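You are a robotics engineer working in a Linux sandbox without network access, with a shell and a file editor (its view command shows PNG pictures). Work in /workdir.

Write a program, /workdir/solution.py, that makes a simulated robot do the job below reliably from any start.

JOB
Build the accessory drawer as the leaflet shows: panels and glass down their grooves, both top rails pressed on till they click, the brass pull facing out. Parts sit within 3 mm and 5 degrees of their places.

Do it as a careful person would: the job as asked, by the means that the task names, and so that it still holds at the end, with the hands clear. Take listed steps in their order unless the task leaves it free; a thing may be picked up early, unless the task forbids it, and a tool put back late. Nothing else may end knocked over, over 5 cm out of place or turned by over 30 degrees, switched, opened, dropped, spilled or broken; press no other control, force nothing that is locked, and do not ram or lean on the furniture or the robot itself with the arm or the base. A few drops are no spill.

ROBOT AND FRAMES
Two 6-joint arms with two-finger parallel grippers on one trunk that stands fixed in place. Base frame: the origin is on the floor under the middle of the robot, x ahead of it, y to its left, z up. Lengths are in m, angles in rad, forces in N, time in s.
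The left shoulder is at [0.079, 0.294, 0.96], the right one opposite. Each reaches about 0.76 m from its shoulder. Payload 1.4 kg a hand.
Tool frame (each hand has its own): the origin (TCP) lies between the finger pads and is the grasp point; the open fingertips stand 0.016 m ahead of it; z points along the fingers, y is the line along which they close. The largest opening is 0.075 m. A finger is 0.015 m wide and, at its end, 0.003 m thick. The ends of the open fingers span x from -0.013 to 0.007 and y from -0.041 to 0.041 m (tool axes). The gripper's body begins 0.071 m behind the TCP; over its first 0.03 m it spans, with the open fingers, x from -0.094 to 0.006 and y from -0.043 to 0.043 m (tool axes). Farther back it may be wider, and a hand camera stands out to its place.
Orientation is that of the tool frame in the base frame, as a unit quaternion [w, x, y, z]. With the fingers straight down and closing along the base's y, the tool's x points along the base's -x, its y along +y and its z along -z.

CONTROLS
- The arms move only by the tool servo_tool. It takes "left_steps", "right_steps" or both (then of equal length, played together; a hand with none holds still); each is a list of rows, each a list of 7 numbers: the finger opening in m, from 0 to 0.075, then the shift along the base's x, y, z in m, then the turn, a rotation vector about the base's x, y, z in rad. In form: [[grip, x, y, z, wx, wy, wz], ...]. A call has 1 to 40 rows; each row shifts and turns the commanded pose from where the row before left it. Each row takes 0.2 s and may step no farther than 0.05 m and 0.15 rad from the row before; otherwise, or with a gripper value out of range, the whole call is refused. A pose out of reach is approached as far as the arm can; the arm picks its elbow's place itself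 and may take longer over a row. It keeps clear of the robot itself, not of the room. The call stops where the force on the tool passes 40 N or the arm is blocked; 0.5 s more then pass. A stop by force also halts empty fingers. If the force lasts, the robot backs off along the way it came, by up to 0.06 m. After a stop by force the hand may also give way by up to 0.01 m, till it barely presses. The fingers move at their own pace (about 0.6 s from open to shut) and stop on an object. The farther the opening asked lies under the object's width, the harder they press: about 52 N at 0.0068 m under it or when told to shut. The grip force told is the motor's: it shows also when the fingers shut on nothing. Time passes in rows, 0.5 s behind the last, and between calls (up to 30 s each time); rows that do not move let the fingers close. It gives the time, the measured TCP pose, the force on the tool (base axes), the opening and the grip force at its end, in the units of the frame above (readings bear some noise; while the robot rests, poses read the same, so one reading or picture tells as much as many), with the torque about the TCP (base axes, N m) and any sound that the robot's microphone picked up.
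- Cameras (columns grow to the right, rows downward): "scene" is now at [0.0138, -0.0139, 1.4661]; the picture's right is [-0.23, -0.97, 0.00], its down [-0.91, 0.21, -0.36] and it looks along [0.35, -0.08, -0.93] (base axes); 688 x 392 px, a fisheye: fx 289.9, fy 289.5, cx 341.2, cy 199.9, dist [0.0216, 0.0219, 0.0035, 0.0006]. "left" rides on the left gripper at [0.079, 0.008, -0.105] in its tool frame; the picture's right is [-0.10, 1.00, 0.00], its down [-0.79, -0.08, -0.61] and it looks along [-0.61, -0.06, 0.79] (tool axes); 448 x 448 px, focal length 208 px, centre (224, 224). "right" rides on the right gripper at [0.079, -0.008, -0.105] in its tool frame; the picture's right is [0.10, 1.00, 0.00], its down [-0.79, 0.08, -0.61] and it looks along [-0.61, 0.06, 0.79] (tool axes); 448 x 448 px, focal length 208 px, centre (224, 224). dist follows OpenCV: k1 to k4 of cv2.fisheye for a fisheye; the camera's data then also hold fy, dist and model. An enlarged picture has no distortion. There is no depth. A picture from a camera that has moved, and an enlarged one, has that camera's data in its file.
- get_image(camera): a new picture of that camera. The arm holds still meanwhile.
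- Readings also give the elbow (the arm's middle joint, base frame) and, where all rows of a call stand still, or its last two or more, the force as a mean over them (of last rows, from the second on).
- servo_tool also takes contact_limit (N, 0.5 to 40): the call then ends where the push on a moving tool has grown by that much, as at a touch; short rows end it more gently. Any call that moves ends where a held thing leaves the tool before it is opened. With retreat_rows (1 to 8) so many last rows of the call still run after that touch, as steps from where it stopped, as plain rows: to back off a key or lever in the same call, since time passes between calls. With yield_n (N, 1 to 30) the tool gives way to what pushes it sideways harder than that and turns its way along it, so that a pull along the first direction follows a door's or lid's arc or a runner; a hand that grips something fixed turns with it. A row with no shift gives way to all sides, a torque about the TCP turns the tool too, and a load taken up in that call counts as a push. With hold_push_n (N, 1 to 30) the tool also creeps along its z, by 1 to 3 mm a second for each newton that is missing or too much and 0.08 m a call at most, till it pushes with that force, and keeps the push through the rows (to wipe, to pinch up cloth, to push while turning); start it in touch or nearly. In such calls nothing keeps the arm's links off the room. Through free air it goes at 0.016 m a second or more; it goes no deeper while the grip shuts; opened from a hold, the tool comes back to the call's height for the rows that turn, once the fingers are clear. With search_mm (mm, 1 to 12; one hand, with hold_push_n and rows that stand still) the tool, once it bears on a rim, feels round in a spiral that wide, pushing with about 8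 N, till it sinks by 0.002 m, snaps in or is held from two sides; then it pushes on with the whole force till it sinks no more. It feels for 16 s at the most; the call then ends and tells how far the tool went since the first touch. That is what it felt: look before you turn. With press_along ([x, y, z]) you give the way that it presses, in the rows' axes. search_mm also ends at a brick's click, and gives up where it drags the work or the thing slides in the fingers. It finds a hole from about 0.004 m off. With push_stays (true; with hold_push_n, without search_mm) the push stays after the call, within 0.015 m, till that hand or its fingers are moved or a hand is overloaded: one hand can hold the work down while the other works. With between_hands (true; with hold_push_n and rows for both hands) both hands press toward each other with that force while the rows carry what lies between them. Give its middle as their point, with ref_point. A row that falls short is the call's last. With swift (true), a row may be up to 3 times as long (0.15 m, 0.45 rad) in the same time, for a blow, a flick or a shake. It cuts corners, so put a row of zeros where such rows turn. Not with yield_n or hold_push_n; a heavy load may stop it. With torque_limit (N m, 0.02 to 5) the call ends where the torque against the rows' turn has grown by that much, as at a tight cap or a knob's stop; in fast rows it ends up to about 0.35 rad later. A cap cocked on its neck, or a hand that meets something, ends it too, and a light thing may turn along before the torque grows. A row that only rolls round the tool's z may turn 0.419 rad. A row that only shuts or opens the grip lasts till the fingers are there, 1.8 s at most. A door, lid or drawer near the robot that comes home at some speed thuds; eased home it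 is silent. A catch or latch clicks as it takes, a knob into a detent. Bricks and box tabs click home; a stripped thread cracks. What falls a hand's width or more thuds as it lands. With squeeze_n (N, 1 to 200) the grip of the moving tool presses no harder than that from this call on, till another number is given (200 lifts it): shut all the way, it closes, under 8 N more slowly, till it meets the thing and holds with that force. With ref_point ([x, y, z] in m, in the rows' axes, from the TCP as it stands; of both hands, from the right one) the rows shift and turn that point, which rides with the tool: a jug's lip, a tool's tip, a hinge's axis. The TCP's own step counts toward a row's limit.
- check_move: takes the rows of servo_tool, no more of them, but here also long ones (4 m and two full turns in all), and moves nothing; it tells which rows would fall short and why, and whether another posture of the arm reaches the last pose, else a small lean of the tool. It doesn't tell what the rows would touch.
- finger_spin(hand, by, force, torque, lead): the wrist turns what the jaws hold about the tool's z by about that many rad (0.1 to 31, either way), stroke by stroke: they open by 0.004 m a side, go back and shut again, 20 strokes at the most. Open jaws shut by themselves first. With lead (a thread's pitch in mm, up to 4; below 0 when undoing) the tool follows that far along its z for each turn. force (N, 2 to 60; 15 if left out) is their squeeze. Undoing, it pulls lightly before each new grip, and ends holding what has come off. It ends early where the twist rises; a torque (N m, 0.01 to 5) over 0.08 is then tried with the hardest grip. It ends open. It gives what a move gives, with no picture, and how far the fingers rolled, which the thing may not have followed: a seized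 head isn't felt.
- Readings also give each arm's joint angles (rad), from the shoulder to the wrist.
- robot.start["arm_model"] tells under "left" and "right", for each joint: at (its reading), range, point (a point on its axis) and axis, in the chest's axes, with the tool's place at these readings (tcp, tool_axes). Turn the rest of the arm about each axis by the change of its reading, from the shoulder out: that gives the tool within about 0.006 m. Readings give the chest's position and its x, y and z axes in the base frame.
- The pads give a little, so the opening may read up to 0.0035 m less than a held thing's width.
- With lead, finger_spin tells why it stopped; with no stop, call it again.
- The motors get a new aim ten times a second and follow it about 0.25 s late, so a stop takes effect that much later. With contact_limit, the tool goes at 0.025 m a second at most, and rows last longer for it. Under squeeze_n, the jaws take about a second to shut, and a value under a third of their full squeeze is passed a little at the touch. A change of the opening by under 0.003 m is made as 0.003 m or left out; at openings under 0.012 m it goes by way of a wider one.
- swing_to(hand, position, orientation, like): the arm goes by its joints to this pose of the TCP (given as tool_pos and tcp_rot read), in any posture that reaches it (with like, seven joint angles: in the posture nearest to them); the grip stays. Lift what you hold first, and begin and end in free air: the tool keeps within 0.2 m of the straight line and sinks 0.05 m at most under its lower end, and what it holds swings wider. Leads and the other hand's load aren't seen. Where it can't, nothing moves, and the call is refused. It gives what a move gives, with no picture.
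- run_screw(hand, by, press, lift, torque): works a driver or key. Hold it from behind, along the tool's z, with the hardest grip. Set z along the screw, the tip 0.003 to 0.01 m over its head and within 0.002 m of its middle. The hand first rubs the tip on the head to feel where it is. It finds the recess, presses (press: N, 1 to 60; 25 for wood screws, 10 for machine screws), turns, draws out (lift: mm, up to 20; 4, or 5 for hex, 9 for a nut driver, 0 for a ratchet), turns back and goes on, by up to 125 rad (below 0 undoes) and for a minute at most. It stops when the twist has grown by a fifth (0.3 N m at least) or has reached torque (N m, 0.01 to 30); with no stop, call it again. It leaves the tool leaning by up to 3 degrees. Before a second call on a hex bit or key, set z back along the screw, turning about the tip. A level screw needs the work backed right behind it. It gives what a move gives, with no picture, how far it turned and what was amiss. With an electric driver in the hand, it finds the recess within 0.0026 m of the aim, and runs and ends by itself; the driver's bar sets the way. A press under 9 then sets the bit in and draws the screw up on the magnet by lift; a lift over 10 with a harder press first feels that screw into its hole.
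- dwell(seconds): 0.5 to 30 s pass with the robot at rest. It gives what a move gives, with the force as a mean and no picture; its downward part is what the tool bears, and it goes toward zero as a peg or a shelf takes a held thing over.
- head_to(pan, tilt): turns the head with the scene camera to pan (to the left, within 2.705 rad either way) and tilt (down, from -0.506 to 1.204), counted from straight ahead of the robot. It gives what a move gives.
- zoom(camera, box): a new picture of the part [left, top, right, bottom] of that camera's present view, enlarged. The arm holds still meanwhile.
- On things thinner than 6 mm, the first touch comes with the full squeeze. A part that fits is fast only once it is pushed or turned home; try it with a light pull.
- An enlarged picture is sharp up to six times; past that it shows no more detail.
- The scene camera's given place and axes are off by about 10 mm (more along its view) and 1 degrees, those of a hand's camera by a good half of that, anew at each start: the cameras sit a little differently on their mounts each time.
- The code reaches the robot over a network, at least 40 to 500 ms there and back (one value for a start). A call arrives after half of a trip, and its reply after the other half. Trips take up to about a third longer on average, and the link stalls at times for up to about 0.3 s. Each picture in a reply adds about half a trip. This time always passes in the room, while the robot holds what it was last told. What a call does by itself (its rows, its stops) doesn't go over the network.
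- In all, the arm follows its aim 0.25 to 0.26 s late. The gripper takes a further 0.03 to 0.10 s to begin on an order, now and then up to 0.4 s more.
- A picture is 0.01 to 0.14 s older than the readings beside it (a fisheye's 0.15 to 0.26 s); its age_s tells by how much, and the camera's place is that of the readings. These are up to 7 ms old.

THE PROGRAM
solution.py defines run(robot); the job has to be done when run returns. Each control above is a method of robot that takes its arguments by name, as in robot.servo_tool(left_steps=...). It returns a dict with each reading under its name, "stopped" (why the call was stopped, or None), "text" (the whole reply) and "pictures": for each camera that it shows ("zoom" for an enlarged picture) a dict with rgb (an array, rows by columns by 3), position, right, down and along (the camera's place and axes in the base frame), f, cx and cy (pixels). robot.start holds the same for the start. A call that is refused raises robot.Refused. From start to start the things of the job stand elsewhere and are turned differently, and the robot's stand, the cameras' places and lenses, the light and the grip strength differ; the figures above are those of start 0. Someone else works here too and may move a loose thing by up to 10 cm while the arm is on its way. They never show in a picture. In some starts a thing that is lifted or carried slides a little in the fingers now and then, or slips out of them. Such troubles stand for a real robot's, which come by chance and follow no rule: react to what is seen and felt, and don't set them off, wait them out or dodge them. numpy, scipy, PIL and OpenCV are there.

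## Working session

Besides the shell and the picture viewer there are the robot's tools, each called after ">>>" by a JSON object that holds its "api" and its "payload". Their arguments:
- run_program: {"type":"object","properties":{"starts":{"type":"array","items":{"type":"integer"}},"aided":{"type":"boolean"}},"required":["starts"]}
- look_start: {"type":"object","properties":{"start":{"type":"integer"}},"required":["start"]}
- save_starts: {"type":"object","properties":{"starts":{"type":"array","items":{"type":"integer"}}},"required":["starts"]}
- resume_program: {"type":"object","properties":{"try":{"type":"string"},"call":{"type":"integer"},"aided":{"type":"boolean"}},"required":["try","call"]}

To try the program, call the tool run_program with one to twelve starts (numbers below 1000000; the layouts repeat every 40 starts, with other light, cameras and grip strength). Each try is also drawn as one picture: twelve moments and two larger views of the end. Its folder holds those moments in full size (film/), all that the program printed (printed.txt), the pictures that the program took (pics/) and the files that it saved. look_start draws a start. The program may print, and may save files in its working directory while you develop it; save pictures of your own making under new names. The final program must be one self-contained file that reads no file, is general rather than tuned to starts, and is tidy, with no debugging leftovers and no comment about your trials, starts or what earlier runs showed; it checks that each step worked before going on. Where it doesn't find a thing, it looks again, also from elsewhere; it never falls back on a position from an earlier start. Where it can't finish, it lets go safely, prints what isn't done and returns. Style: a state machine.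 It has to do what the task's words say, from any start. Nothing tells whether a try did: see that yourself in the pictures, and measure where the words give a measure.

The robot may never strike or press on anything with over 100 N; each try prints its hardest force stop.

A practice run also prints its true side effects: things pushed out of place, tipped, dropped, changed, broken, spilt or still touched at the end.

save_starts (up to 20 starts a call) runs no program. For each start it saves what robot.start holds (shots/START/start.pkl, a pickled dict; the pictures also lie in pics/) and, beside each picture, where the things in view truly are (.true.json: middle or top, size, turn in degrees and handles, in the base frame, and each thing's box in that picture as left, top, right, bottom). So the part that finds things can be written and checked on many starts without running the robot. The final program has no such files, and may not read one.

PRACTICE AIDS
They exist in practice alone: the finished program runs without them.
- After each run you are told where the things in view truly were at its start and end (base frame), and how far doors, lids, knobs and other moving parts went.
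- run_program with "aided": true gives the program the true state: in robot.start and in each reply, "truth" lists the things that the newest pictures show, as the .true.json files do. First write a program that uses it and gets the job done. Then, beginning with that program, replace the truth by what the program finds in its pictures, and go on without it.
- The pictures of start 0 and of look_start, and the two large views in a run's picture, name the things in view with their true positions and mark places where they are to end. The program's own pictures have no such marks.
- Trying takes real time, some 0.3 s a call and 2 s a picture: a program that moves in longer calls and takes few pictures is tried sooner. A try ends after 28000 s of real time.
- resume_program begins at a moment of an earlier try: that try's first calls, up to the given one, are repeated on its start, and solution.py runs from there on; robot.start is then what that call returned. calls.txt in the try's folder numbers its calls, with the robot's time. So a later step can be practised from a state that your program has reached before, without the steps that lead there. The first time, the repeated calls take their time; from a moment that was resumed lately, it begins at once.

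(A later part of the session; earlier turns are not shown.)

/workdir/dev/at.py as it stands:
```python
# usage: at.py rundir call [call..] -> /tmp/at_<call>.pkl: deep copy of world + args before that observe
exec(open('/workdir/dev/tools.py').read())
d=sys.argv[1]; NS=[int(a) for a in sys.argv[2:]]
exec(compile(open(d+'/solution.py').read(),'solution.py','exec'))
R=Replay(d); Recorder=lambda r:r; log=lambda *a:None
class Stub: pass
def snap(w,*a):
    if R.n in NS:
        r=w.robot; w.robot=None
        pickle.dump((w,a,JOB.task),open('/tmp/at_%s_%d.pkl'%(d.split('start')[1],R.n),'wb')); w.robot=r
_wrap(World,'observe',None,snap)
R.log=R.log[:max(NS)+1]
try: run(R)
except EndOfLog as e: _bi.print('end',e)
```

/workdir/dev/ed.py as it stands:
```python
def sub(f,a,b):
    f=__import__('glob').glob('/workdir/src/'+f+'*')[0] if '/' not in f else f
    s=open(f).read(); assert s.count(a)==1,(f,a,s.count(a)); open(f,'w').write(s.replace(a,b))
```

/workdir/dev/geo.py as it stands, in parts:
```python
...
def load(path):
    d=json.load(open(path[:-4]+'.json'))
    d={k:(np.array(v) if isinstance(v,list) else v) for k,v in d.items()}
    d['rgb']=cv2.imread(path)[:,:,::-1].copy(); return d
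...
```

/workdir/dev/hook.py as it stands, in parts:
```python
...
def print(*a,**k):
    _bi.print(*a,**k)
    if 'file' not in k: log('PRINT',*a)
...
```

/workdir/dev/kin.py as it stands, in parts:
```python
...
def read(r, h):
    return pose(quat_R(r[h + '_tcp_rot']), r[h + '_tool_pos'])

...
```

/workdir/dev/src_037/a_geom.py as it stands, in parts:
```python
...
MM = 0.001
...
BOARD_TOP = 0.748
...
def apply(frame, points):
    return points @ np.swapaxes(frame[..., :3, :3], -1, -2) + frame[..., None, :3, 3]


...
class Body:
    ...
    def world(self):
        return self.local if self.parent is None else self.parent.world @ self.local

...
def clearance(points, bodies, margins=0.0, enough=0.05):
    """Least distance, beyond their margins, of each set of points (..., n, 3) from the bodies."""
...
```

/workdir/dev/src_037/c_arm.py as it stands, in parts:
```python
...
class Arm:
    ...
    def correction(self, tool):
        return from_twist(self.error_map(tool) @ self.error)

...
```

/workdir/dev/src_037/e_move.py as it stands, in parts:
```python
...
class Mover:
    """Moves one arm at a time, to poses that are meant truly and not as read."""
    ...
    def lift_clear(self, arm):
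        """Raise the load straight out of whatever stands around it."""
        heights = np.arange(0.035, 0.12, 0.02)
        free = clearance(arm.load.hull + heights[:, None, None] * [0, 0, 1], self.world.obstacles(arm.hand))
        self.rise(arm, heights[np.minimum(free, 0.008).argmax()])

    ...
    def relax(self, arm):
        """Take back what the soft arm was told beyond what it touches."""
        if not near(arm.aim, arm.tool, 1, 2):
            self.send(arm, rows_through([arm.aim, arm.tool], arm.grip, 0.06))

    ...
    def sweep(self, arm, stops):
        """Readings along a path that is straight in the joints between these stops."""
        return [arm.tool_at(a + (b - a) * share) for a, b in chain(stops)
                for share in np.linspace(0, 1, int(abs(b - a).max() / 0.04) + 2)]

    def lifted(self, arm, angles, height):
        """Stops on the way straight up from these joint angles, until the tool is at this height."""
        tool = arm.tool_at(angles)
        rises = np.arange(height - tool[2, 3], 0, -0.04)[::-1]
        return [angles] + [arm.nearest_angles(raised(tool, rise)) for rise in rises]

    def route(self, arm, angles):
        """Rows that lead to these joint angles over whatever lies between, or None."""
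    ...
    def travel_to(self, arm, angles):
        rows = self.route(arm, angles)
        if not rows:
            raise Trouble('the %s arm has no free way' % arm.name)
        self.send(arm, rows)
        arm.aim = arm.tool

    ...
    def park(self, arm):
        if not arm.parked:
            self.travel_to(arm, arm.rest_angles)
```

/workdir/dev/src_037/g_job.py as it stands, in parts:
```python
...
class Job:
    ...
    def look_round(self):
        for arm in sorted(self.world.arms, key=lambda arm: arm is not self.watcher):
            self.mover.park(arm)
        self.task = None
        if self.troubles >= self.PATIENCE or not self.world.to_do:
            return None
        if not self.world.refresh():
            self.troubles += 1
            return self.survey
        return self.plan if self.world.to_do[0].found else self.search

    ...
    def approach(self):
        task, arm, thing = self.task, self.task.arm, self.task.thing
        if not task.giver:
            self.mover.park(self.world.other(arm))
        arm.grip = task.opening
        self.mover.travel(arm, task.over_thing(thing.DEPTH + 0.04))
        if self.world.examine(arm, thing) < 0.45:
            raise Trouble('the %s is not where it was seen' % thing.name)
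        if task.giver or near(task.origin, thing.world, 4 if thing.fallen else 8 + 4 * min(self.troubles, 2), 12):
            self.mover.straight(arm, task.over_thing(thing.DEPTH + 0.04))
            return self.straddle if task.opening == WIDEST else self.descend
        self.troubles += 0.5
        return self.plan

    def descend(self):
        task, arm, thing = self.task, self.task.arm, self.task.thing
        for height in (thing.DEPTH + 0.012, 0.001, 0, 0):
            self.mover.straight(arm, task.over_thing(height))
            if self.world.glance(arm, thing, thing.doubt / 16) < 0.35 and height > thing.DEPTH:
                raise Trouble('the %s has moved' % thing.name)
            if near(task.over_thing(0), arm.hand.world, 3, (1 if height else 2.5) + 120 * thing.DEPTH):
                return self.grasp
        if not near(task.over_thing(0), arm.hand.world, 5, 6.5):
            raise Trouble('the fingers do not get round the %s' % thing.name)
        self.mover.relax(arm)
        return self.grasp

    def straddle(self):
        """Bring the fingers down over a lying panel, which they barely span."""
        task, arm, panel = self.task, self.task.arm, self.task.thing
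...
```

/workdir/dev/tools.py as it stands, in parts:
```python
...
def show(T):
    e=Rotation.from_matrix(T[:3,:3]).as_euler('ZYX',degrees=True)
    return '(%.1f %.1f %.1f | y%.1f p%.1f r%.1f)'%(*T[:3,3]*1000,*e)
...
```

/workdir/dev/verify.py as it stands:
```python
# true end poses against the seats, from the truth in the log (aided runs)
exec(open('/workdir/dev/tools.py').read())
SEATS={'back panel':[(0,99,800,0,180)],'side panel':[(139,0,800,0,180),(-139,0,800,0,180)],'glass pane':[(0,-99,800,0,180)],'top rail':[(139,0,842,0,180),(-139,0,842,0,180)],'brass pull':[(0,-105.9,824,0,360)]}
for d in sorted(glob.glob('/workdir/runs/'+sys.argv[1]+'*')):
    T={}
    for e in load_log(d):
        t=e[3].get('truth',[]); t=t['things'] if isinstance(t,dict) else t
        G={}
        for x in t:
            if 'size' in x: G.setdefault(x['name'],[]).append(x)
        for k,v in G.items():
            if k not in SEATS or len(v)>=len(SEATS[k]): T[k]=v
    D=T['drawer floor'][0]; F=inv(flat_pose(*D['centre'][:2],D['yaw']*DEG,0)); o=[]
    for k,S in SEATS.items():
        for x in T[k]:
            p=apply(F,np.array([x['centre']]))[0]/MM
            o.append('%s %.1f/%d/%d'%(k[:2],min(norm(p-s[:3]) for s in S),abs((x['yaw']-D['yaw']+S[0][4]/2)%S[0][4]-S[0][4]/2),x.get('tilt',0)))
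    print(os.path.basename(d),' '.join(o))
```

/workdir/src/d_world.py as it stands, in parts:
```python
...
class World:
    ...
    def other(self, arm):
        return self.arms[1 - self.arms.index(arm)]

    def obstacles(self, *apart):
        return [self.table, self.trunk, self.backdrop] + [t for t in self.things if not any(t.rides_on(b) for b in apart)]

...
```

>>> {"api": "run_program", "payload": {"starts": [126,136,137,138,139,140,141,142,143,144,145,146], "aided": true}}

```text
start 126: the program ran to its end; ended at 906 s after 517 calls; force stops 0; side effects: none; picture: runs/037_start126/film.png
truly, at the start (base frame, m): drawer floor middle [0.54, -0.123, 0.796], turned -90.0 degrees; side panel middle [0.57, 0.092, 0.784], turned -90.0 degrees; side panel middle [0.569, 0.157, 0.784], turned -90.0 degrees; back panel middle [0.54, -0.403, 0.784], turned 0.0 degrees; glass pane middle [0.54, -0.338, 0.784], turned 0.0 degrees; brass pull middle [0.51, 0.288, 0.756], turned -113.0 degrees; top rail middle [0.539, 0.232, 0.762], turned -90.0 degrees; top rail middle [0.493, -0.452, 0.76], turned -95.0 degrees; grey work board middle [0.54, -0.123, 0.752], turned -90.0 degrees
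truly, at the end (base frame, m): drawer floor middle [0.492, -0.124, 0.796], turned -126.0 degrees; side panel middle [0.409, -0.236, 0.8], turned -126.0 degrees; side panel middle [0.573, -0.011, 0.8], turned -126.0 degrees; back panel middle [0.572, -0.182, 0.8], turned 54.0 degrees; glass pane middle [0.411, -0.066, 0.8], turned 54.0 degrees; brass pull middle [0.406, -0.062, 0.824], turned -126.0 degrees; top rail middle [0.574, -0.012, 0.842], turned -126.0 degrees; top rail middle [0.409, -0.236, 0.842], turned -126.0 degrees
The drawer is built.

start 136: the program ran to its end; ended at 633 s after 463 calls; force stops 0; side effects: none; picture: runs/037_start136/film.png
truly, at the start (base frame, m): drawer floor middle [0.493, -0.163, 0.796], turned 167.0 degrees; side panel middle [0.506, 0.08, 0.784], turned -89.0 degrees; side panel middle [0.506, 0.145, 0.784], turned -89.0 degrees; back panel middle [0.481, -0.415, 0.784], turned 1.0 degrees; glass pane middle [0.48, -0.35, 0.784], turned 1.0 degrees; brass pull middle [0.32, 0.239, 0.756], turned -164.0 degrees; top rail middle [0.475, 0.22, 0.762], turned -89.0 degrees; top rail middle [0.459, -0.578, 0.753], turned 100.0 degrees; grey work board middle [0.478, -0.135, 0.752], turned -89.0 degrees
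truly, at the end (base frame, m): drawer floor middle [0.421, -0.126, 0.796], turned 164.0 degrees; side panel middle [0.556, -0.163, 0.8], turned -16.0 degrees; side panel middle [0.288, -0.089, 0.8], turned 164.0 degrees; back panel middle [0.393, -0.221, 0.8], turned -16.0 degrees; glass pane middle [0.448, -0.031, 0.8], turned -16.0 degrees; brass pull middle [0.45, -0.024, 0.824], turned 164.0 degrees; top rail middle [0.287, -0.088, 0.842], turned 164.0 degrees; top rail middle [0.555, -0.164, 0.842], turned 164.0 degrees
look_round: the right arm has no free way
look_round: the right arm has no free way
The drawer is built.

start 137: the program ran to its end; ended at 563 s after 462 calls; force stops 0; side effects: none; picture: runs/037_start137/film.png
truly, at the start (base frame, m): drawer floor middle [0.416, -0.13, 0.796], turned -90.0 degrees; side panel middle [0.448, 0.085, 0.784], turned -90.0 degrees; side panel middle [0.448, 0.15, 0.784], turned -90.0 degrees; back panel middle [0.414, -0.41, 0.784], turned 0.0 degrees; glass pane middle [0.414, -0.345, 0.784], turned 0.0 degrees; brass pull middle [0.267, 0.055, 0.756], turned -103.0 degrees; top rail middle [0.478, 0.276, 0.754], turned -48.0 degrees; top rail middle [0.437, -0.553, 0.756], turned -130.0 degrees; grey work board middle [0.416, -0.13, 0.752], turned -90.0 degrees
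truly, at the end (base frame, m): drawer floor middle [0.416, -0.13, 0.796], turned -90.0 degrees; side panel middle [0.415, -0.269, 0.8], turned -90.0 degrees; side panel middle [0.417, 0.009, 0.8], turned -90.0 degrees; back panel middle [0.515, -0.132, 0.8], turned 89.0 degrees; glass pane middle [0.317, -0.129, 0.8], turned 90.0 degrees; brass pull middle [0.31, -0.13, 0.824], turned -90.0 degrees; top rail middle [0.417, 0.009, 0.842], turned -91.0 degrees; top rail middle [0.415, -0.269, 0.842], turned -90.0 degrees
lift: the left arm was stopped: stopped in row 6 (left hand): the held thing left the tool; the commanded pose is now the measured one
carry: the left arm was stopped: stopped in row 6 (left hand): the held thing left the tool; the commanded pose is now the measured one
The drawer is built.

start 138: the program ran to its end; ended at 719 s after 568 calls; force stops 0; side effects: none; picture: runs/037_start138/film.png
truly, at the start (base frame, m): drawer floor middle [0.46, -0.16, 0.796], turned -1.0 degrees; side panel middle [0.464, 0.108, 0.784], turned -91.0 degrees; side panel middle [0.465, 0.173, 0.784], turned -91.0 degrees; back panel middle [0.426, -0.387, 0.784], turned -1.0 degrees; glass pane middle [0.427, -0.322, 0.784], turned -1.0 degrees; brass pull middle [0.25, 0.186, 0.75], turned -109.0 degrees; top rail middle [0.462, 0.308, 0.757], turned 33.0 degrees; top rail middle [0.384, -0.535, 0.754], turned 149.0 degrees; grey work board middle [0.431, -0.107, 0.752], turned -91.0 degrees
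truly, at the end (base frame, m): drawer floor middle [0.381, -0.104, 0.796], turned -121.0 degrees; side panel middle [0.31, -0.223, 0.8], turned -121.0 degrees; side panel middle [0.454, 0.014, 0.8], turned -121.0 degrees; back panel middle [0.466, -0.154, 0.8], turned 59.0 degrees; glass pane middle [0.296, -0.052, 0.8], turned 59.0 degrees; brass pull middle [0.291, -0.048, 0.824], turned -121.0 degrees; top rail middle [0.453, 0.015, 0.842], turned 59.0 degrees; top rail middle [0.309, -0.223, 0.842], turned 59.0 degrees
align: the first side panel or its place is not where it should be
The drawer is built.

start 139: the program ran to its end; ended at 747 s after 510 calls; force stops 0; side effects: none; picture: runs/037_start139/film.png
truly, at the start (base frame, m): drawer floor middle [0.497, -0.111, 0.796], turned 106.0 degrees; side panel middle [0.504, 0.095, 0.784], turned -91.0 degrees; side panel middle [0.505, 0.16, 0.784], turned -91.0 degrees; back panel middle [0.467, -0.4, 0.784], turned -1.0 degrees; glass pane middle [0.468, -0.335, 0.784], turned -1.0 degrees; brass pull middle [0.368, 0.12, 0.756], turned 58.0 degrees; top rail middle [0.543, 0.3, 0.754], turned 123.0 degrees; top rail middle [0.416, -0.476, 0.762], turned -113.0 degrees; grey work board middle [0.471, -0.12, 0.752], turned -91.0 degrees
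truly, at the end (base frame, m): drawer floor middle [0.421, -0.118, 0.796], turned -134.0 degrees; side panel middle [0.325, -0.218, 0.8], turned -134.0 degrees; side panel middle [0.517, -0.017, 0.8], turned -134.0 degrees; back panel middle [0.493, -0.186, 0.8], turned 46.0 degrees; glass pane middle [0.349, -0.049, 0.8], turned 46.0 degrees; brass pull middle [0.344, -0.044, 0.824], turned -134.0 degrees; top rail middle [0.517, -0.017, 0.842], turned 46.0 degrees; top rail middle [0.325, -0.218, 0.842], turned -134.0 degrees
The drawer is built.

start 140: the program ran to its end; ended at 698 s after 599 calls; force stops 0; side effects: none; picture: runs/037_start140/film.png
truly, at the start (base frame, m): drawer floor middle [0.432, -0.065, 0.796], turned 12.0 degrees; side panel middle [0.466, 0.107, 0.784], turned -90.0 degrees; side panel middle [0.466, 0.172, 0.784], turned -90.0 degrees; back panel middle [0.439, -0.388, 0.784], turned 0.0 degrees; glass pane middle [0.439, -0.323, 0.784], turned 0.0 degrees; brass pull middle [0.357, 0.296, 0.756], turned 14.0 degrees; top rail middle [0.435, 0.247, 0.762], turned -90.0 degrees; top rail middle [0.437, -0.533, 0.754], turned -25.0 degrees; grey work board middle [0.437, -0.108, 0.752], turned -90.0 degrees
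truly, at the end (base frame, m): drawer floor middle [0.387, -0.11, 0.796], turned 150.0 degrees; side panel middle [0.509, -0.179, 0.8], turned -30.0 degrees; side panel middle [0.267, -0.042, 0.8], turned 150.0 degrees; back panel middle [0.337, -0.195, 0.8], turned -30.0 degrees; glass pane middle [0.437, -0.024, 0.8], turned -30.0 degrees; brass pull middle [0.441, -0.018, 0.824], turned 150.0 degrees; top rail middle [0.267, -0.041, 0.842], turned 150.0 degrees; top rail middle [0.508, -0.18, 0.842], turned 150.0 degrees
check: the second side panel does not sit in its place
The drawer is built.

start 141: the program ran to its end; ended at 680 s after 556 calls; force stops 0; side effects: none; picture: runs/037_start141/film.png
truly, at the start (base frame, m): drawer floor middle [0.496, -0.225, 0.796], turned 3.0 degrees; side panel middle [0.503, 0.036, 0.784], turned -89.0 degrees; side panel middle [0.503, 0.101, 0.784], turned -89.0 degrees; back panel middle [0.478, -0.46, 0.784], turned 1.0 degrees; glass pane middle [0.477, -0.395, 0.784], turned 1.0 degrees; brass pull middle [0.354, 0.122, 0.756], turned 135.0 degrees; top rail middle [0.487, 0.238, 0.754], turned -111.0 degrees; top rail middle [0.488, -0.604, 0.754], turned 88.0 degrees; grey work board middle [0.475, -0.18, 0.752], turned -89.0 degrees
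truly, at the end (base frame, m): drawer floor middle [0.425, -0.182, 0.796], turned 154.0 degrees; side panel middle [0.551, -0.242, 0.8], turned -26.0 degrees; side panel middle [0.301, -0.122, 0.8], turned 154.0 degrees; back panel middle [0.382, -0.271, 0.8], turned -26.0 degrees; glass pane middle [0.469, -0.093, 0.8], turned -26.0 degrees; brass pull middle [0.473, -0.087, 0.824], turned 154.0 degrees; top rail middle [0.301, -0.121, 0.842], turned 154.0 degrees; top rail middle [0.55, -0.243, 0.842], turned 154.0 degrees
lower: the back panel has left its guides
The drawer is built.

start 142: the program ran to its end; ended at 514 s after 443 calls; force stops 0; side effects: none; picture: runs/037_start142/film.png
truly, at the start (base frame, m): drawer floor middle [0.434, -0.011, 0.796], turned -90.0 degrees; side panel middle [0.463, 0.205, 0.784], turned -90.0 degrees; side panel middle [0.462, 0.27, 0.784], turned -90.0 degrees; back panel middle [0.436, -0.291, 0.784], turned 0.0 degrees; glass pane middle [0.436, -0.226, 0.784], turned 0.0 degrees; brass pull middle [0.278, 0.302, 0.756], turned 168.0 degrees; top rail middle [0.451, 0.426, 0.754], turned 3.0 degrees; top rail middle [0.412, -0.4, 0.758], turned -94.0 degrees; grey work board middle [0.434, -0.011, 0.752], turned -90.0 degrees
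truly, at the end (base frame, m): drawer floor middle [0.391, -0.009, 0.796], turned -125.0 degrees; side panel middle [0.313, -0.124, 0.8], turned -125.0 degrees; side panel middle [0.47, 0.105, 0.8], turned -125.0 degrees; back panel middle [0.473, -0.065, 0.8], turned 55.0 degrees; glass pane middle [0.31, 0.047, 0.8], turned 55.0 degrees; brass pull middle [0.304, 0.051, 0.824], turned -125.0 degrees; top rail middle [0.47, 0.105, 0.842], turned -125.0 degrees; top rail middle [0.313, -0.124, 0.842], turned -125.0 degrees
The drawer is built.

start 143: the program ran to its end; ended at 560 s after 499 calls; force stops 0; side effects: none; picture: runs/037_start143/film.png
truly, at the start (base frame, m): drawer floor middle [0.495, -0.009, 0.796], turned 175.0 degrees; side panel middle [0.518, 0.247, 0.784], turned -90.0 degrees; side panel middle [0.518, 0.312, 0.784], turned -90.0 degrees; back panel middle [0.485, -0.248, 0.784], turned 0.0 degrees; glass pane middle [0.485, -0.183, 0.784], turned 0.0 degrees; brass pull middle [0.369, 0.343, 0.756], turned -179.0 degrees; top rail middle [0.494, 0.456, 0.756], turned -124.0 degrees; top rail middle [0.5, -0.384, 0.754], turned 89.0 degrees; grey work board middle [0.486, 0.032, 0.752], turned -90.0 degrees
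truly, at the end (base frame, m): drawer floor middle [0.434, 0.036, 0.796], turned -124.0 degrees; side panel middle [0.358, -0.081, 0.8], turned -124.0 degrees; side panel middle [0.512, 0.151, 0.8], turned -124.0 degrees; back panel middle [0.518, -0.019, 0.8], turned 56.0 degrees; glass pane middle [0.352, 0.092, 0.8], turned 56.0 degrees; brass pull middle [0.346, 0.095, 0.824], turned -124.0 degrees; top rail middle [0.512, 0.151, 0.842], turned -124.0 degrees; top rail middle [0.357, -0.08, 0.842], turned 56.0 degrees
The drawer is built.

start 144: the program ran to its end; ended at 659 s after 512 calls; force stops 0; side effects: none; picture: runs/037_start144/film.png
truly, at the start (base frame, m): drawer floor middle [0.418, -0.06, 0.796], turned 14.0 degrees; side panel middle [0.455, 0.125, 0.784], turned -90.0 degrees; side panel middle [0.455, 0.19, 0.784], turned -90.0 degrees; back panel middle [0.425, -0.37, 0.784], turned 0.0 degrees; glass pane middle [0.425, -0.305, 0.784], turned 0.0 degrees; brass pull middle [0.262, 0.21, 0.756], turned -166.0 degrees; top rail middle [0.425, 0.265, 0.762], turned -90.0 degrees; top rail middle [0.468, -0.504, 0.754], turned -94.0 degrees; grey work board middle [0.425, -0.09, 0.752], turned -90.0 degrees
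truly, at the end (base frame, m): drawer floor middle [0.376, -0.09, 0.796], turned -131.0 degrees; side panel middle [0.286, -0.196, 0.8], turned -131.0 degrees; side panel middle [0.468, 0.015, 0.8], turned -131.0 degrees; back panel middle [0.452, -0.154, 0.8], turned 49.0 degrees; glass pane middle [0.301, -0.025, 0.8], turned 49.0 degrees; brass pull middle [0.296, -0.021, 0.824], turned -131.0 degrees; top rail middle [0.467, 0.015, 0.842], turned -131.0 degrees; top rail middle [0.285, -0.195, 0.842], turned -131.0 degrees
The drawer is built.

start 145: the program ran to its end; ended at 596 s after 508 calls; force stops 0; side effects: none; picture: runs/037_start145/film.png
truly, at the start (base frame, m): drawer floor middle [0.565, 0.006, 0.796], turned -82.0 degrees; side panel middle [0.555, 0.226, 0.784], turned -90.0 degrees; side panel middle [0.556, 0.291, 0.784], turned -90.0 degrees; back panel middle [0.521, -0.269, 0.784], turned 0.0 degrees; glass pane middle [0.521, -0.204, 0.784], turned 0.0 degrees; brass pull middle [0.498, 0.428, 0.756], turned 4.0 degrees; top rail middle [0.526, 0.366, 0.762], turned -90.0 degrees; top rail middle [0.468, -0.366, 0.762], turned 55.0 degrees
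truly, at the end (base frame, m): drawer floor middle [0.472, 0.011, 0.796], turned -130.0 degrees; side panel middle [0.383, -0.096, 0.8], turned -130.0 degrees; side panel middle [0.562, 0.118, 0.8], turned -130.0 degrees; back panel middle [0.549, -0.053, 0.8], turned 50.0 degrees; glass pane middle [0.396, 0.075, 0.8], turned 50.0 degrees; brass pull middle [0.391, 0.079, 0.824], turned -130.0 degrees; top rail middle [0.562, 0.117, 0.842], turned -130.0 degrees; top rail middle [0.383, -0.096, 0.842], turned 50.0 degrees
The drawer is built.

start 146: the program ran to its end; ended at 573 s after 447 calls; force stops 0; side effects: none; picture: runs/037_start146/film.png
truly, at the start (base frame, m): drawer floor middle [0.38, -0.172, 0.796], turned 160.0 degrees; side panel middle [0.408, 0.076, 0.784], turned -91.0 degrees; side panel middle [0.409, 0.141, 0.784], turned -91.0 degrees; back panel middle [0.366, -0.419, 0.784], turned -1.0 degrees; glass pane middle [0.367, -0.354, 0.784], turned -1.0 degrees; brass pull middle [0.238, 0.204, 0.756], turned -174.0 degrees; top rail middle [0.459, 0.275, 0.754], turned 89.0 degrees; top rail middle [0.315, -0.569, 0.754], turned -11.0 degrees; grey work board middle [0.372, -0.139, 0.752], turned -91.0 degrees; white lounge t-shirt middle [0.688, -0.233, 0.784], its own corners (two of the hem, then the upper outer ends) [[0.782, -0.225, 0.743], [0.678, -0.251, 0.742], [0.769, -0.104, 0.752], [0.757, -0.292, 0.741]], the middle of its top edge [0.578, -0.201, 0.745], 12% lying open
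truly, at the end (base frame, m): drawer floor middle [0.38, -0.172, 0.796], turned 160.0 degrees; side panel middle [0.51, -0.221, 0.8], turned -20.0 degrees; side panel middle [0.249, -0.124, 0.8], turned 160.0 degrees; back panel middle [0.345, -0.264, 0.8], turned -20.0 degrees; glass pane middle [0.413, -0.078, 0.8], turned -20.0 degrees; brass pull middle [0.416, -0.072, 0.824], turned 160.0 degrees; top rail middle [0.249, -0.124, 0.842], turned -20.0 degrees; top rail middle [0.51, -0.22, 0.842], turned 160.0 degrees
The drawer is built.
```

```bash
cd /workdir && export OMP_NUM_THREADS=1 && python3 dev/verify.py 037 | cut -c10-200; grep -B9 -A8 -m1 "PRINT look_round" runs/037_start136/dbg.txt | cut -c1-150; echo; grep -B10 -m1 "PRINT align" runs/037_start138/dbg.txt | cut -c1-150; echo; grep -B8 -m1 "PRINT lower" runs/037_start141/dbg.txt | cut -c1-150; echo; grep -B7 -m1 "PRINT check" runs/037_start140/dbg.txt | cut -c1-150
```

```text
126 ba 0.2/0/0 si 1.4/0/0 si 0.9/0/0 gl 0.9/0/0 to 0.5/0/0 to 1.4/0/0 br 0.4/0/3
136 ba 0.7/0/0 si 1.9/0/0 si 1.5/0/0 gl 0.3/0/0 to 0.5/0/0 to 0.5/0/0 br 0.3/0/3
137 ba 2.0/1/0 si 1.0/0/0 si 1.0/0/0 gl 1.0/0/0 to 1.0/1/0 to 1.0/0/0 br 0.1/0/4
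138 ba 1.0/0/0 si 0.6/0/0 si 1.8/0/0 gl 1.0/0/0 to 0.4/0/0 to 0.4/0/0 br 1.7/0/3
139 ba 1.1/0/0 si 0.6/0/0 si 1.2/0/0 gl 0.8/0/0 to 1.2/0/0 to 0.6/0/0 br 0.9/0/3
140 ba 0.9/0/0 si 1.7/0/0 si 1.5/0/0 gl 0.6/0/0 to 0.6/0/0 to 0.8/0/0 br 1.1/0/3
141 ba 0.4/0/0 si 1.4/0/0 si 1.3/0/0 gl 0.6/0/0 to 0.9/0/0 to 0.1/0/0 br 1.6/0/3
142 ba 1.2/0/0 si 2.1/0/0 si 0.7/0/0 gl 0.8/0/0 to 0.7/0/0 to 2.1/0/0 br 0.8/0/3
143 ba 2.0/0/0 si 2.5/0/0 si 0.4/0/0 gl 0.6/0/0 to 0.4/0/0 to 1.1/0/0 br 0.3/0/3
144 ba 1.6/0/0 si 1.6/0/0 si 0.8/0/0 gl 0.3/0/0 to 0.2/0/0 to 0.2/0/0 br 0.5/0/3
145 ba 1.2/0/0 si 0.6/0/0 si 0.8/0/0 gl 0.4/0/0 to 0.8/0/0 to 0.6/0/0 br 0.1/0/3
146 ba 1.5/0/0 si 1.6/0/0 si 0.6/0/0 gl 1.3/0/0 to 0.6/0/0 to 0.8/0/0 br 0.5/0/3
316 439s PRESS
   317 HEARD snap
   push 10 [-2.9  5.2  8.5] (292.1 -79.1 856.5 | y69.5 p8.1 r178.2) (282.7 -63.1 829.0 | y70.4 p4.7 r-177.8)
318 444s RELEASE
   grip 0.037
321 449s CHECK
   324 obs r[-1.9 -2.5 2.0|-10.4 1.0 2.3] M 93/84/88 T 97/90/97 d[-0.4 0.3 -0.1|0.0 0.1 -0.1]
      OFF [ 0.   0.2  0.4  0.  -0.1  0.1] roll -0.4 lead [0. 0. 0.] inhand [-2.0 0.5 0.7|-3.0 -2.0 -54.0]
324 449s LOOK_ROUND
PRINT look_round: the right arm has no free way
324 449s RECOVER
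   grip 0.037
326 454s LOOK_ROUND
PRINT look_round: the right arm has no free way
326 454s RECOVER
   grip 0.037
328 458s LOOK_ROUND
   333 best drawer floor 0.86 (440.6 -124.5 748.0 | y164.7 p0.0 r-0.0)

   199 obs l[-1.8 4.2 2.4|3.4 34.5 17.3] M 88/66 T 90/00 d[0.2 -0.1 0.1|0.5 0.1 -0.2]
199 280s WATCH
   lookout (320.1 -378.6 947.9 | y-125.0 p53.0 r-180.0)
   202 obs r[-0.1 -0.6 -2.9|-11.2 -8.3 13.9] M 74
202 288s ALIGN
   205 obs r[-0.1 -0.5 -2.9|-11.2 -8.3 14.3] M 67/92/87 T 00/92/80 d[0.2 -0.3 -0.2|-1.5 -0.9 1.4]
      OFF [ 2.1  7.  95.8  2.1  6.8 95.7] roll 1.7 lead [-1. -1.  1.] inhand [0.5 -0.1 -0.3|0.1 -0.7 1.2]
   209 obsm r[-0.2 -0.5 -2.9|-11.0 -8.3 14.1] M 34/93/83 T 00/96/74 d[-0.1 -0.2 -0.2|0.4 0.9 -0.2]
   210 obs r[-0.2 -0.6 -2.9|-11.2 -8.2 14.1] M 77
   213 obsm r[-0.2 -0.6 -2.9|-11.2 -8.2 14.1] M 32/93/87 T 00/91/81 d[-0.4 -0.2 -0.5|-1.0 0.7 -0.2]
PRINT align: the first side panel or its place is not where it should be

   124 obs l[-0.2 1.6 0.2|8.9 1.6 -4.5] M 81/91/96 T 49/99/93 d[-0.0 0.1 0.0|0.1 0.4 0.8]
      OFF [-0.1  0.2 76.7 -0.1  0.7 76.7] roll 0.1 lead [-0.  1. -2.] inhand [0.2 -0.1 0.7|-0.4 0.3 -0.8]
124 162s ENTER
   128 obs l[-0.3 1.6 0.2|9.0 1.4 -4.3] M 80/94/94 T 45/95/98 d[0.2 -0.1 -0.2|0.7 -0.1 0.0]
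      OFF [-0.4  0.7 60.5 -0.4  0.5 60.9] roll 0.2 lead [ 1.  1. -3.] inhand [0.3 -0.2 0.6|0.3 0.3 -0.8]
128 165s LOWER
   132 obsW l[-0.1 1.5 0.2|9.4 2.2 -4.5] M 79/92/87 T 63/46/90 d[0.2 -0.2 0.3|-0.9 -7.4 -0.8]
      OFF [-0.8 -8.  -1.7 -0.8 -6.5 -1.4] roll 0.2 lead [ 1.  1. -6.] inhand [0.4 -0.4 1.0|0.8 -7.3 -1.7]
PRINT lower: the back panel has left its guides

   246 obsn r[-0.5 -1.0 -1.7|6.4 -11.6 -13.3] M 91/95/79 T 00/61/90 d[-0.0 0.2 0.0|0.0 0.0 -0.2]
      OFF [ 0.  -0.   0.1  0.  -0.   0.3] roll -0.0 lead [ 1.  2. -8.] inhand [-0.5 -0.3 0.0|-2.6 -0.3 1.0]
246 296s RELEASE
   grip 0.0322
249 301s CHECK
   252 obsn r[-0.5 -1.0 -1.7|6.3 -11.6 -13.3] M 89/96/82 T 94/46/48 d[0.4 -0.0 0.0|-0.0 -0.0 1.4]
      OFF [0.  0.2 2.2 0.  0.2 2.4] roll 0.4 lead [0. 0. 0.] inhand [0.1 -0.5 0.1|-2.5 -0.5 -51.8]
PRINT check: the second side panel does not sit in its place
```

```bash
cd /workdir && export OMP_NUM_THREADS=1 && (timeout 570 python3 dev/at.py runs/037_start136 324 > /dev/null & timeout 570 python3 dev/at.py runs/037_start141 132 >/dev/null; wait); cat > /tmp/t.py <<'E'
exec(open('/workdir/dev/tools.py').read())
w,a,task=pickle.load(open('/tmp/at_136_324.pkl','rb')); arm=w.arms[1]; M=Mover(w)
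print(show(arm.tool),arm.angles,show(w.arms[0].tool))
for height in BOARD_TOP+np.array([0,0.15,0.24,0.32]):
    path=M.sweep(arm,M.lifted(arm,arm.angles,height)+M.lifted(arm,arm.rest_angles,height)[::-1])
    spots=apply(np.array([t@arm.correction(t) for t in path]),arm.laden_hull)
    print(height,[(i,int(clearance(spots,[b]).min()/MM),int(clearance(spots,[b]).argmin())) for i,b in enumerate(w.obstacles()+w.arms[0].bodies) if clearance(spots,[b]).min()<0.03],len(path),len(w.obstacles()))
E
python3 /tmp/t.py
```

```text
(139.7 -182.1 1019.6 | y-147.2 p41.3 r-176.1) [ 1.462 -0.835  1.986  1.542  0.587  0.777] (293.5 -80.5 909.3 | y69.1 p8.0 r178.3)
0.748 [(12, 26, 12), (14, 15, 27), (15, 15, 24), (17, 9, 17), (18, -5, 23)] 69 12
0.898 [(12, 26, 12), (14, 15, 27), (15, 15, 24), (17, 9, 17), (18, -5, 23)] 69 12
0.988 [(12, 26, 12), (14, 15, 27), (15, 15, 24), (17, 9, 17), (18, -5, 23)] 69 12
1.068 [(17, 10, 25), (18, -3, 30)] 89 12
```

```bash
cd /workdir && export OMP_NUM_THREADS=1 && python3 - <<'E'
exec(open('dev/ed.py').read())
sub('g_','''        for arm in sorted(self.world.arms, key=lambda arm: arm is not self.watcher):
            self.mover.park(arm)
''','''        self.mover.park_both(self.watcher or self.world.arms[0])
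''')
sub('e_','''            self.travel_to(arm, arm.rest_angles)
''','''            self.travel_to(arm, arm.rest_angles)

    def park_both(self, first):
        """Park the arms, this one first unless the other is in its way."""
        if not (first.parked or self.route(first, first.rest_angles)):
            first = self.world.other(first)
        self.park(first)
        self.park(self.world.other(first))
''')
sub('g_','''        self.mover.park(self.world.other(arm))
        self.mover.relax(arm)
        if clearance(arm.load.hull, self.world.obstacles(arm.hand)) < 0.015:
            self.mover.lift_clear(arm)
''','''        self.mover.relax(arm)
        if clearance(arm.load.hull, self.world.obstacles(arm.hand)) < 0.015:
            self.mover.lift_clear(arm)
        self.mover.park(self.world.other(arm))
''')
E
dev/mk 2>&1 | tail -1; cp -r src dev/src_038
```

```text
(no output)
```

>>> {"api": "run_program", "payload": {"starts": [147,148,149,150,151,152,153,154,155,156,157,158], "aided": true}}

```text
start 147: the program ran to its end; ended at 714 s after 611 calls; force stops 0; side effects: none; picture: runs/038_start147/film.png
truly, at the start (base frame, m): drawer floor middle [0.518, -0.14, 0.796], turned -166.0 degrees; side panel middle [0.555, 0.125, 0.784], turned -90.0 degrees; side panel middle [0.555, 0.19, 0.784], turned -90.0 degrees; back panel middle [0.525, -0.37, 0.784], turned 0.0 degrees; glass pane middle [0.525, -0.305, 0.784], turned 0.0 degrees; brass pull middle [0.411, 0.125, 0.756], turned -118.0 degrees; top rail middle [0.617, 0.293, 0.76], turned 130.0 degrees; top rail middle [0.479, -0.475, 0.759], turned -88.0 degrees; grey work board middle [0.525, -0.09, 0.752], turned -90.0 degrees
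truly, at the end (base frame, m): drawer floor middle [0.477, -0.093, 0.796], turned -130.0 degrees; side panel middle [0.568, 0.012, 0.8], turned -130.0 degrees; back panel middle [0.553, -0.157, 0.8], turned 50.0 degrees; glass pane middle [0.401, -0.029, 0.8], turned 50.0 degrees; brass pull middle [0.395, -0.025, 0.824], turned -130.0 degrees; top rail middle [0.567, 0.013, 0.842], turned 49.0 degrees; top rail middle [0.386, -0.199, 0.842], turned -131.0 degrees
descend: the fingers do not get round the brass pull
The drawer is built.

start 148: the program ran to its end; ended at 677 s after 539 calls; force stops 0; side effects: none; picture: runs/038_start148/film.png
truly, at the start (base frame, m): drawer floor middle [0.485, -0.07, 0.796], turned -90.0 degrees; side panel middle [0.458, 0.183, 0.784], turned -89.0 degrees; side panel middle [0.458, 0.248, 0.784], turned -89.0 degrees; back panel middle [0.434, -0.312, 0.784], turned 1.0 degrees; glass pane middle [0.433, -0.247, 0.784], turned 1.0 degrees; brass pull middle [0.274, -0.081, 0.756], turned -82.0 degrees; top rail middle [0.469, 0.357, 0.754], turned 128.0 degrees; top rail middle [0.42, -0.368, 0.762], turned -83.0 degrees; grey work board middle [0.431, -0.032, 0.752], turned -89.0 degrees
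truly, at the end (base frame, m): drawer floor middle [0.461, -0.022, 0.796], turned -108.0 degrees; side panel middle [0.42, -0.155, 0.8], turned -108.0 degrees; side panel middle [0.504, 0.11, 0.8], turned -108.0 degrees; back panel middle [0.556, -0.052, 0.8], turned 72.0 degrees; glass pane middle [0.367, 0.008, 0.8], turned 72.0 degrees; brass pull middle [0.36, 0.01, 0.824], turned -108.0 degrees; top rail middle [0.503, 0.11, 0.842], turned 72.0 degrees; top rail middle [0.42, -0.155, 0.842], turned -108.0 degrees
The drawer is built.

start 149: the program ran to its end; ended at 785 s after 525 calls; force stops 0; side effects: none; picture: runs/038_start149/film.png
truly, at the start (base frame, m): drawer floor middle [0.474, -0.106, 0.796], turned -85.0 degrees; side panel middle [0.513, 0.08, 0.784], turned -90.0 degrees; side panel middle [0.513, 0.145, 0.784], turned -90.0 degrees; back panel middle [0.478, -0.415, 0.784], turned 0.0 degrees; glass pane middle [0.479, -0.35, 0.784], turned 0.0 degrees; brass pull middle [0.355, 0.165, 0.756], turned 116.0 degrees; top rail middle [0.527, 0.27, 0.754], turned -89.0 degrees; top rail middle [0.466, -0.531, 0.754], turned 81.0 degrees; grey work board middle [0.481, -0.135, 0.752], turned -90.0 degrees
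truly, at the end (base frame, m): drawer floor middle [0.433, -0.134, 0.796], turned 160.0 degrees; side panel middle [0.564, -0.181, 0.8], turned -20.0 degrees; side panel middle [0.302, -0.086, 0.8], turned 160.0 degrees; back panel middle [0.4, -0.227, 0.8], turned -20.0 degrees; glass pane middle [0.468, -0.041, 0.8], turned -20.0 degrees; brass pull middle [0.47, -0.034, 0.824], turned 160.0 degrees; top rail middle [0.302, -0.087, 0.842], turned 160.0 degrees; top rail middle [0.564, -0.181, 0.842], turned 160.0 degrees
The drawer is built.

start 150: the program ran to its end; ended at 568 s after 476 calls; force stops 0; side effects: none; picture: runs/038_start150/film.png
truly, at the start (base frame, m): drawer floor middle [0.37, -0.1, 0.796], turned -90.0 degrees; side panel middle [0.4, 0.115, 0.784], turned -90.0 degrees; side panel middle [0.4, 0.18, 0.784], turned -90.0 degrees; back panel middle [0.37, -0.38, 0.784], turned 0.0 degrees; glass pane middle [0.37, -0.315, 0.784], turned 0.0 degrees; brass pull middle [0.206, 0.23, 0.756], turned -101.0 degrees; top rail middle [0.421, 0.318, 0.754], turned 101.0 degrees; top rail middle [0.389, -0.463, 0.76], turned -69.0 degrees; grey work board middle [0.37, -0.1, 0.752], turned -90.0 degrees; drawer leaflet middle [0.672, -0.507, 0.873], turned -90.0 degrees; olive lounge shorts middle [0.699, 0.134, 0.77], its own corners (two of the hem, then the upper outer ends) [[0.748, 0.126, 0.741], [0.744, 0.237, 0.741], [0.628, 0.259, 0.744], [0.602, 0.118, 0.743]], the middle of its top edge [0.676, 0.216, 0.741], 19% lying open
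truly, at the end (base frame, m): drawer floor middle [0.37, -0.1, 0.796], turned -90.0 degrees; side panel middle [0.371, -0.239, 0.8], turned -90.0 degrees; side panel middle [0.369, 0.039, 0.8], turned -90.0 degrees; back panel middle [0.469, -0.099, 0.8], turned 90.0 degrees; glass pane middle [0.271, -0.099, 0.8], turned 90.0 degrees; brass pull middle [0.264, -0.099, 0.824], turned -90.0 degrees; top rail middle [0.37, 0.039, 0.842], turned 90.0 degrees; top rail middle [0.37, -0.239, 0.842], turned -90.0 degrees
The drawer is built.

start 151: the program ran to its end; ended at 859 s after 582 calls; force stops 0; side effects: none; picture: runs/038_start151/film.png
truly, at the start (base frame, m): drawer floor middle [0.537, -0.079, 0.796], turned -89.0 degrees; side panel middle [0.565, 0.136, 0.784], turned -89.0 degrees; side panel middle [0.564, 0.201, 0.784], turned -89.0 degrees; back panel middle [0.54, -0.359, 0.784], turned 1.0 degrees; glass pane middle [0.54, -0.294, 0.784], turned 1.0 degrees; brass pull middle [0.417, 0.17, 0.756], turned -93.0 degrees; top rail middle [0.528, 0.304, 0.759], turned 84.0 degrees; top rail middle [0.492, -0.503, 0.754], turned -74.0 degrees; grey work board middle [0.537, -0.079, 0.752], turned -89.0 degrees
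truly, at the end (base frame, m): drawer floor middle [0.489, -0.077, 0.796], turned -125.0 degrees; side panel middle [0.569, 0.037, 0.8], turned -125.0 degrees; back panel middle [0.571, -0.133, 0.8], turned 55.0 degrees; glass pane middle [0.408, -0.02, 0.8], turned 55.0 degrees; brass pull middle [0.402, -0.016, 0.824], turned -125.0 degrees; top rail middle [0.569, 0.037, 0.842], turned 55.0 degrees; top rail middle [0.409, -0.19, 0.842], turned -125.0 degrees
approach: the brass pull is not where it was seen
The drawer is built.

start 152: the program ran to its end; ended at 930 s after 598 calls; force stops 0; side effects: none; picture: runs/038_start152/film.png
truly, at the start (base frame, m): drawer floor middle [0.565, 0.099, 0.796], turned 180.0 degrees; side panel middle [0.554, 0.237, 0.784], turned -89.0 degrees; side panel middle [0.553, 0.302, 0.784], turned -89.0 degrees; back panel middle [0.532, -0.258, 0.784], turned 1.0 degrees; glass pane middle [0.531, -0.193, 0.784], turned 1.0 degrees; brass pull middle [0.354, 0.346, 0.756], turned -18.0 degrees; top rail middle [0.561, 0.424, 0.758], turned 60.0 degrees; top rail middle [0.497, -0.328, 0.762], turned 92.0 degrees; grey work board middle [0.527, 0.022, 0.752], turned -89.0 degrees
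truly, at the end (base frame, m): drawer floor middle [0.472, 0.017, 0.796], turned -144.0 degrees; side panel middle [0.359, -0.064, 0.8], turned -144.0 degrees; side panel middle [0.585, 0.098, 0.8], turned -144.0 degrees; back panel middle [0.53, -0.063, 0.8], turned 36.0 degrees; glass pane middle [0.414, 0.098, 0.8], turned 36.0 degrees; brass pull middle [0.411, 0.104, 0.824], turned -144.0 degrees; top rail middle [0.584, 0.098, 0.842], turned 36.0 degrees; top rail middle [0.359, -0.065, 0.842], turned 36.0 degrees
enter: the brass pull or its place is not where it should be
The drawer is built.

start 153: the program ran to its end; ended at 854 s after 589 calls; force stops 0; side effects: none; picture: runs/038_start153/film.png
truly, at the start (base frame, m): drawer floor middle [0.475, -0.073, 0.796], turned -89.0 degrees; side panel middle [0.501, 0.143, 0.784], turned -89.0 degrees; side panel middle [0.5, 0.208, 0.784], turned -89.0 degrees; back panel middle [0.48, -0.353, 0.784], turned 1.0 degrees; glass pane middle [0.478, -0.288, 0.784], turned 1.0 degrees; brass pull middle [0.327, 0.061, 0.756], turned 125.0 degrees; top rail middle [0.536, 0.32, 0.754], turned -111.0 degrees; top rail middle [0.482, -0.518, 0.755], turned 35.0 degrees; grey work board middle [0.475, -0.073, 0.752], turned -89.0 degrees
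truly, at the end (base frame, m): drawer floor middle [0.426, -0.074, 0.796], turned -131.0 degrees; side panel middle [0.335, -0.179, 0.8], turned -131.0 degrees; side panel middle [0.518, 0.03, 0.8], turned -132.0 degrees; back panel middle [0.5, -0.139, 0.8], turned 49.0 degrees; glass pane middle [0.351, -0.008, 0.8], turned 49.0 degrees; brass pull middle [0.346, -0.004, 0.824], turned -131.0 degrees; top rail middle [0.518, 0.03, 0.842], turned -131.0 degrees; top rail middle [0.334, -0.178, 0.842], turned 49.0 degrees
check: the brass pull or its place is not where it should be
The drawer is built.

start 154: the program ran to its end; ended at 614 s after 470 calls; force stops 0; side effects: none; picture: runs/038_start154/film.png
truly, at the start (base frame, m): drawer floor middle [0.422, -0.106, 0.796], turned -165.0 degrees; side panel middle [0.452, 0.07, 0.784], turned -89.0 degrees; side panel middle [0.451, 0.135, 0.784], turned -89.0 degrees; back panel middle [0.43, -0.426, 0.784], turned 1.0 degrees; glass pane middle [0.429, -0.361, 0.784], turned 1.0 degrees; brass pull middle [0.312, 0.142, 0.756], turned -178.0 degrees; top rail middle [0.495, 0.225, 0.761], turned 90.0 degrees; top rail middle [0.353, -0.514, 0.761], turned 76.0 degrees; grey work board middle [0.426, -0.146, 0.752], turned -89.0 degrees
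truly, at the end (base frame, m): drawer floor middle [0.375, -0.146, 0.796], turned 171.0 degrees; side panel middle [0.512, -0.169, 0.8], turned -9.0 degrees; side panel middle [0.238, -0.123, 0.8], turned 170.0 degrees; back panel middle [0.359, -0.243, 0.8], turned -9.0 degrees; glass pane middle [0.39, -0.048, 0.8], turned -9.0 degrees; brass pull middle [0.392, -0.041, 0.824], turned 171.0 degrees; top rail middle [0.238, -0.123, 0.842], turned -10.0 degrees; top rail middle [0.512, -0.168, 0.842], turned 171.0 degrees
approach: the brass pull is not where it was seen
The drawer is built.

start 155: the program ran to its end; ended at 635 s after 538 calls; force stops 0; side effects: none; picture: runs/038_start155/film.png
truly, at the start (base frame, m): drawer floor middle [0.519, 0.052, 0.796], turned -86.0 degrees; side panel middle [0.55, 0.24, 0.784], turned -90.0 degrees; side panel middle [0.55, 0.305, 0.784], turned -90.0 degrees; back panel middle [0.517, -0.255, 0.784], turned 0.0 degrees; glass pane middle [0.517, -0.19, 0.784], turned 0.0 degrees; brass pull middle [0.352, 0.088, 0.756], turned 162.0 degrees; top rail middle [0.609, 0.418, 0.754], turned -116.0 degrees; top rail middle [0.474, -0.418, 0.754], turned 114.0 degrees; grey work board middle [0.518, 0.025, 0.752], turned -90.0 degrees
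truly, at the end (base frame, m): drawer floor middle [0.519, 0.023, 0.796], turned -128.0 degrees; side panel middle [0.433, -0.086, 0.8], turned -128.0 degrees; side panel middle [0.606, 0.132, 0.8], turned -129.0 degrees; back panel middle [0.597, -0.037, 0.8], turned 52.0 degrees; glass pane middle [0.441, 0.085, 0.8], turned 52.0 degrees; brass pull middle [0.435, 0.089, 0.824], turned -128.0 degrees; top rail middle [0.605, 0.132, 0.842], turned -128.0 degrees; top rail middle [0.432, -0.086, 0.842], turned 52.0 degrees
The drawer is built.

start 156: the program ran to its end; ended at 669 s after 520 calls; force stops 0; side effects: none; picture: runs/038_start156/film.png
truly, at the start (base frame, m): drawer floor middle [0.477, -0.025, 0.796], turned 168.0 degrees; side panel middle [0.515, 0.159, 0.784], turned -92.0 degrees; side panel middle [0.517, 0.224, 0.784], turned -92.0 degrees; back panel middle [0.47, -0.335, 0.784], turned -2.0 degrees; glass pane middle [0.472, -0.27, 0.784], turned -2.0 degrees; brass pull middle [0.31, 0.187, 0.755], turned -122.0 degrees; top rail middle [0.502, 0.392, 0.755], turned -144.0 degrees; top rail middle [0.504, -0.458, 0.759], turned -51.0 degrees; grey work board middle [0.479, -0.055, 0.752], turned -92.0 degrees
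truly, at the end (base frame, m): drawer floor middle [0.426, -0.055, 0.796], turned -132.0 degrees; side panel middle [0.519, 0.048, 0.8], turned -132.0 degrees; back panel middle [0.5, -0.12, 0.8], turned 48.0 degrees; glass pane middle [0.351, 0.01, 0.8], turned 48.0 degrees; brass pull middle [0.346, 0.015, 0.824], turned -132.0 degrees; top rail middle [0.518, 0.049, 0.842], turned -131.0 degrees; top rail middle [0.333, -0.159, 0.842], turned -132.0 degrees
The drawer is built.

start 157: the program ran to its end; ended at 690 s after 534 calls; force stops 0; side effects: none; picture: runs/038_start157/film.png
truly, at the start (base frame, m): drawer floor middle [0.569, -0.041, 0.796], turned 92.0 degrees; side panel middle [0.554, 0.197, 0.784], turned -89.0 degrees; side panel middle [0.553, 0.262, 0.784], turned -89.0 degrees; back panel middle [0.528, -0.298, 0.784], turned 1.0 degrees; glass pane middle [0.528, -0.233, 0.784], turned 1.0 degrees; brass pull middle [0.454, 0.388, 0.756], turned 117.0 degrees; top rail middle [0.522, 0.337, 0.762], turned -89.0 degrees; top rail middle [0.475, -0.396, 0.762], turned -81.0 degrees; grey work board middle [0.526, -0.018, 0.752], turned -89.0 degrees
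truly, at the end (base frame, m): drawer floor middle [0.473, -0.021, 0.796], turned -124.0 degrees; side panel middle [0.395, -0.136, 0.8], turned -124.0 degrees; side panel middle [0.551, 0.093, 0.8], turned -124.0 degrees; back panel middle [0.556, -0.076, 0.8], turned 56.0 degrees; glass pane middle [0.391, 0.035, 0.8], turned 56.0 degrees; brass pull middle [0.386, 0.039, 0.824], turned -124.0 degrees; top rail middle [0.551, 0.094, 0.842], turned -124.0 degrees; top rail middle [0.395, -0.136, 0.842], turned -124.0 degrees
The drawer is built.

start 158: the program ran to its end; ended at 754 s after 526 calls; force stops 0; side effects: none; picture: runs/038_start158/film.png
truly, at the start (base frame, m): drawer floor middle [0.403, -0.041, 0.796], turned 9.0 degrees; side panel middle [0.408, 0.125, 0.784], turned -89.0 degrees; side panel middle [0.408, 0.19, 0.784], turned -89.0 degrees; back panel middle [0.384, -0.37, 0.784], turned 1.0 degrees; glass pane middle [0.383, -0.305, 0.784], turned 1.0 degrees; brass pull middle [0.26, 0.261, 0.756], turned 98.0 degrees; top rail middle [0.402, 0.368, 0.746], turned -89.0 degrees; top rail middle [0.314, -0.507, 0.754], turned 85.0 degrees; grey work board middle [0.381, -0.09, 0.752], turned -89.0 degrees; olive lounge shorts middle [0.699, 0.135, 0.77], its own corners (two of the hem, then the upper outer ends) [[0.748, 0.126, 0.741], [0.744, 0.237, 0.741], [0.627, 0.26, 0.744], [0.602, 0.118, 0.743]], the middle of its top edge [0.676, 0.216, 0.741], 19% lying open
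truly, at the end (base frame, m): drawer floor middle [0.357, -0.088, 0.796], turned -105.0 degrees; side panel middle [0.322, -0.223, 0.8], turned -105.0 degrees; side panel middle [0.393, 0.046, 0.8], turned -105.0 degrees; back panel middle [0.452, -0.113, 0.8], turned 75.0 degrees; glass pane middle [0.26, -0.063, 0.8], turned 75.0 degrees; brass pull middle [0.254, -0.061, 0.824], turned -105.0 degrees; top rail middle [0.393, 0.046, 0.842], turned -105.0 degrees; top rail middle [0.32, -0.222, 0.842], turned 75.0 degrees
The drawer is built.
```

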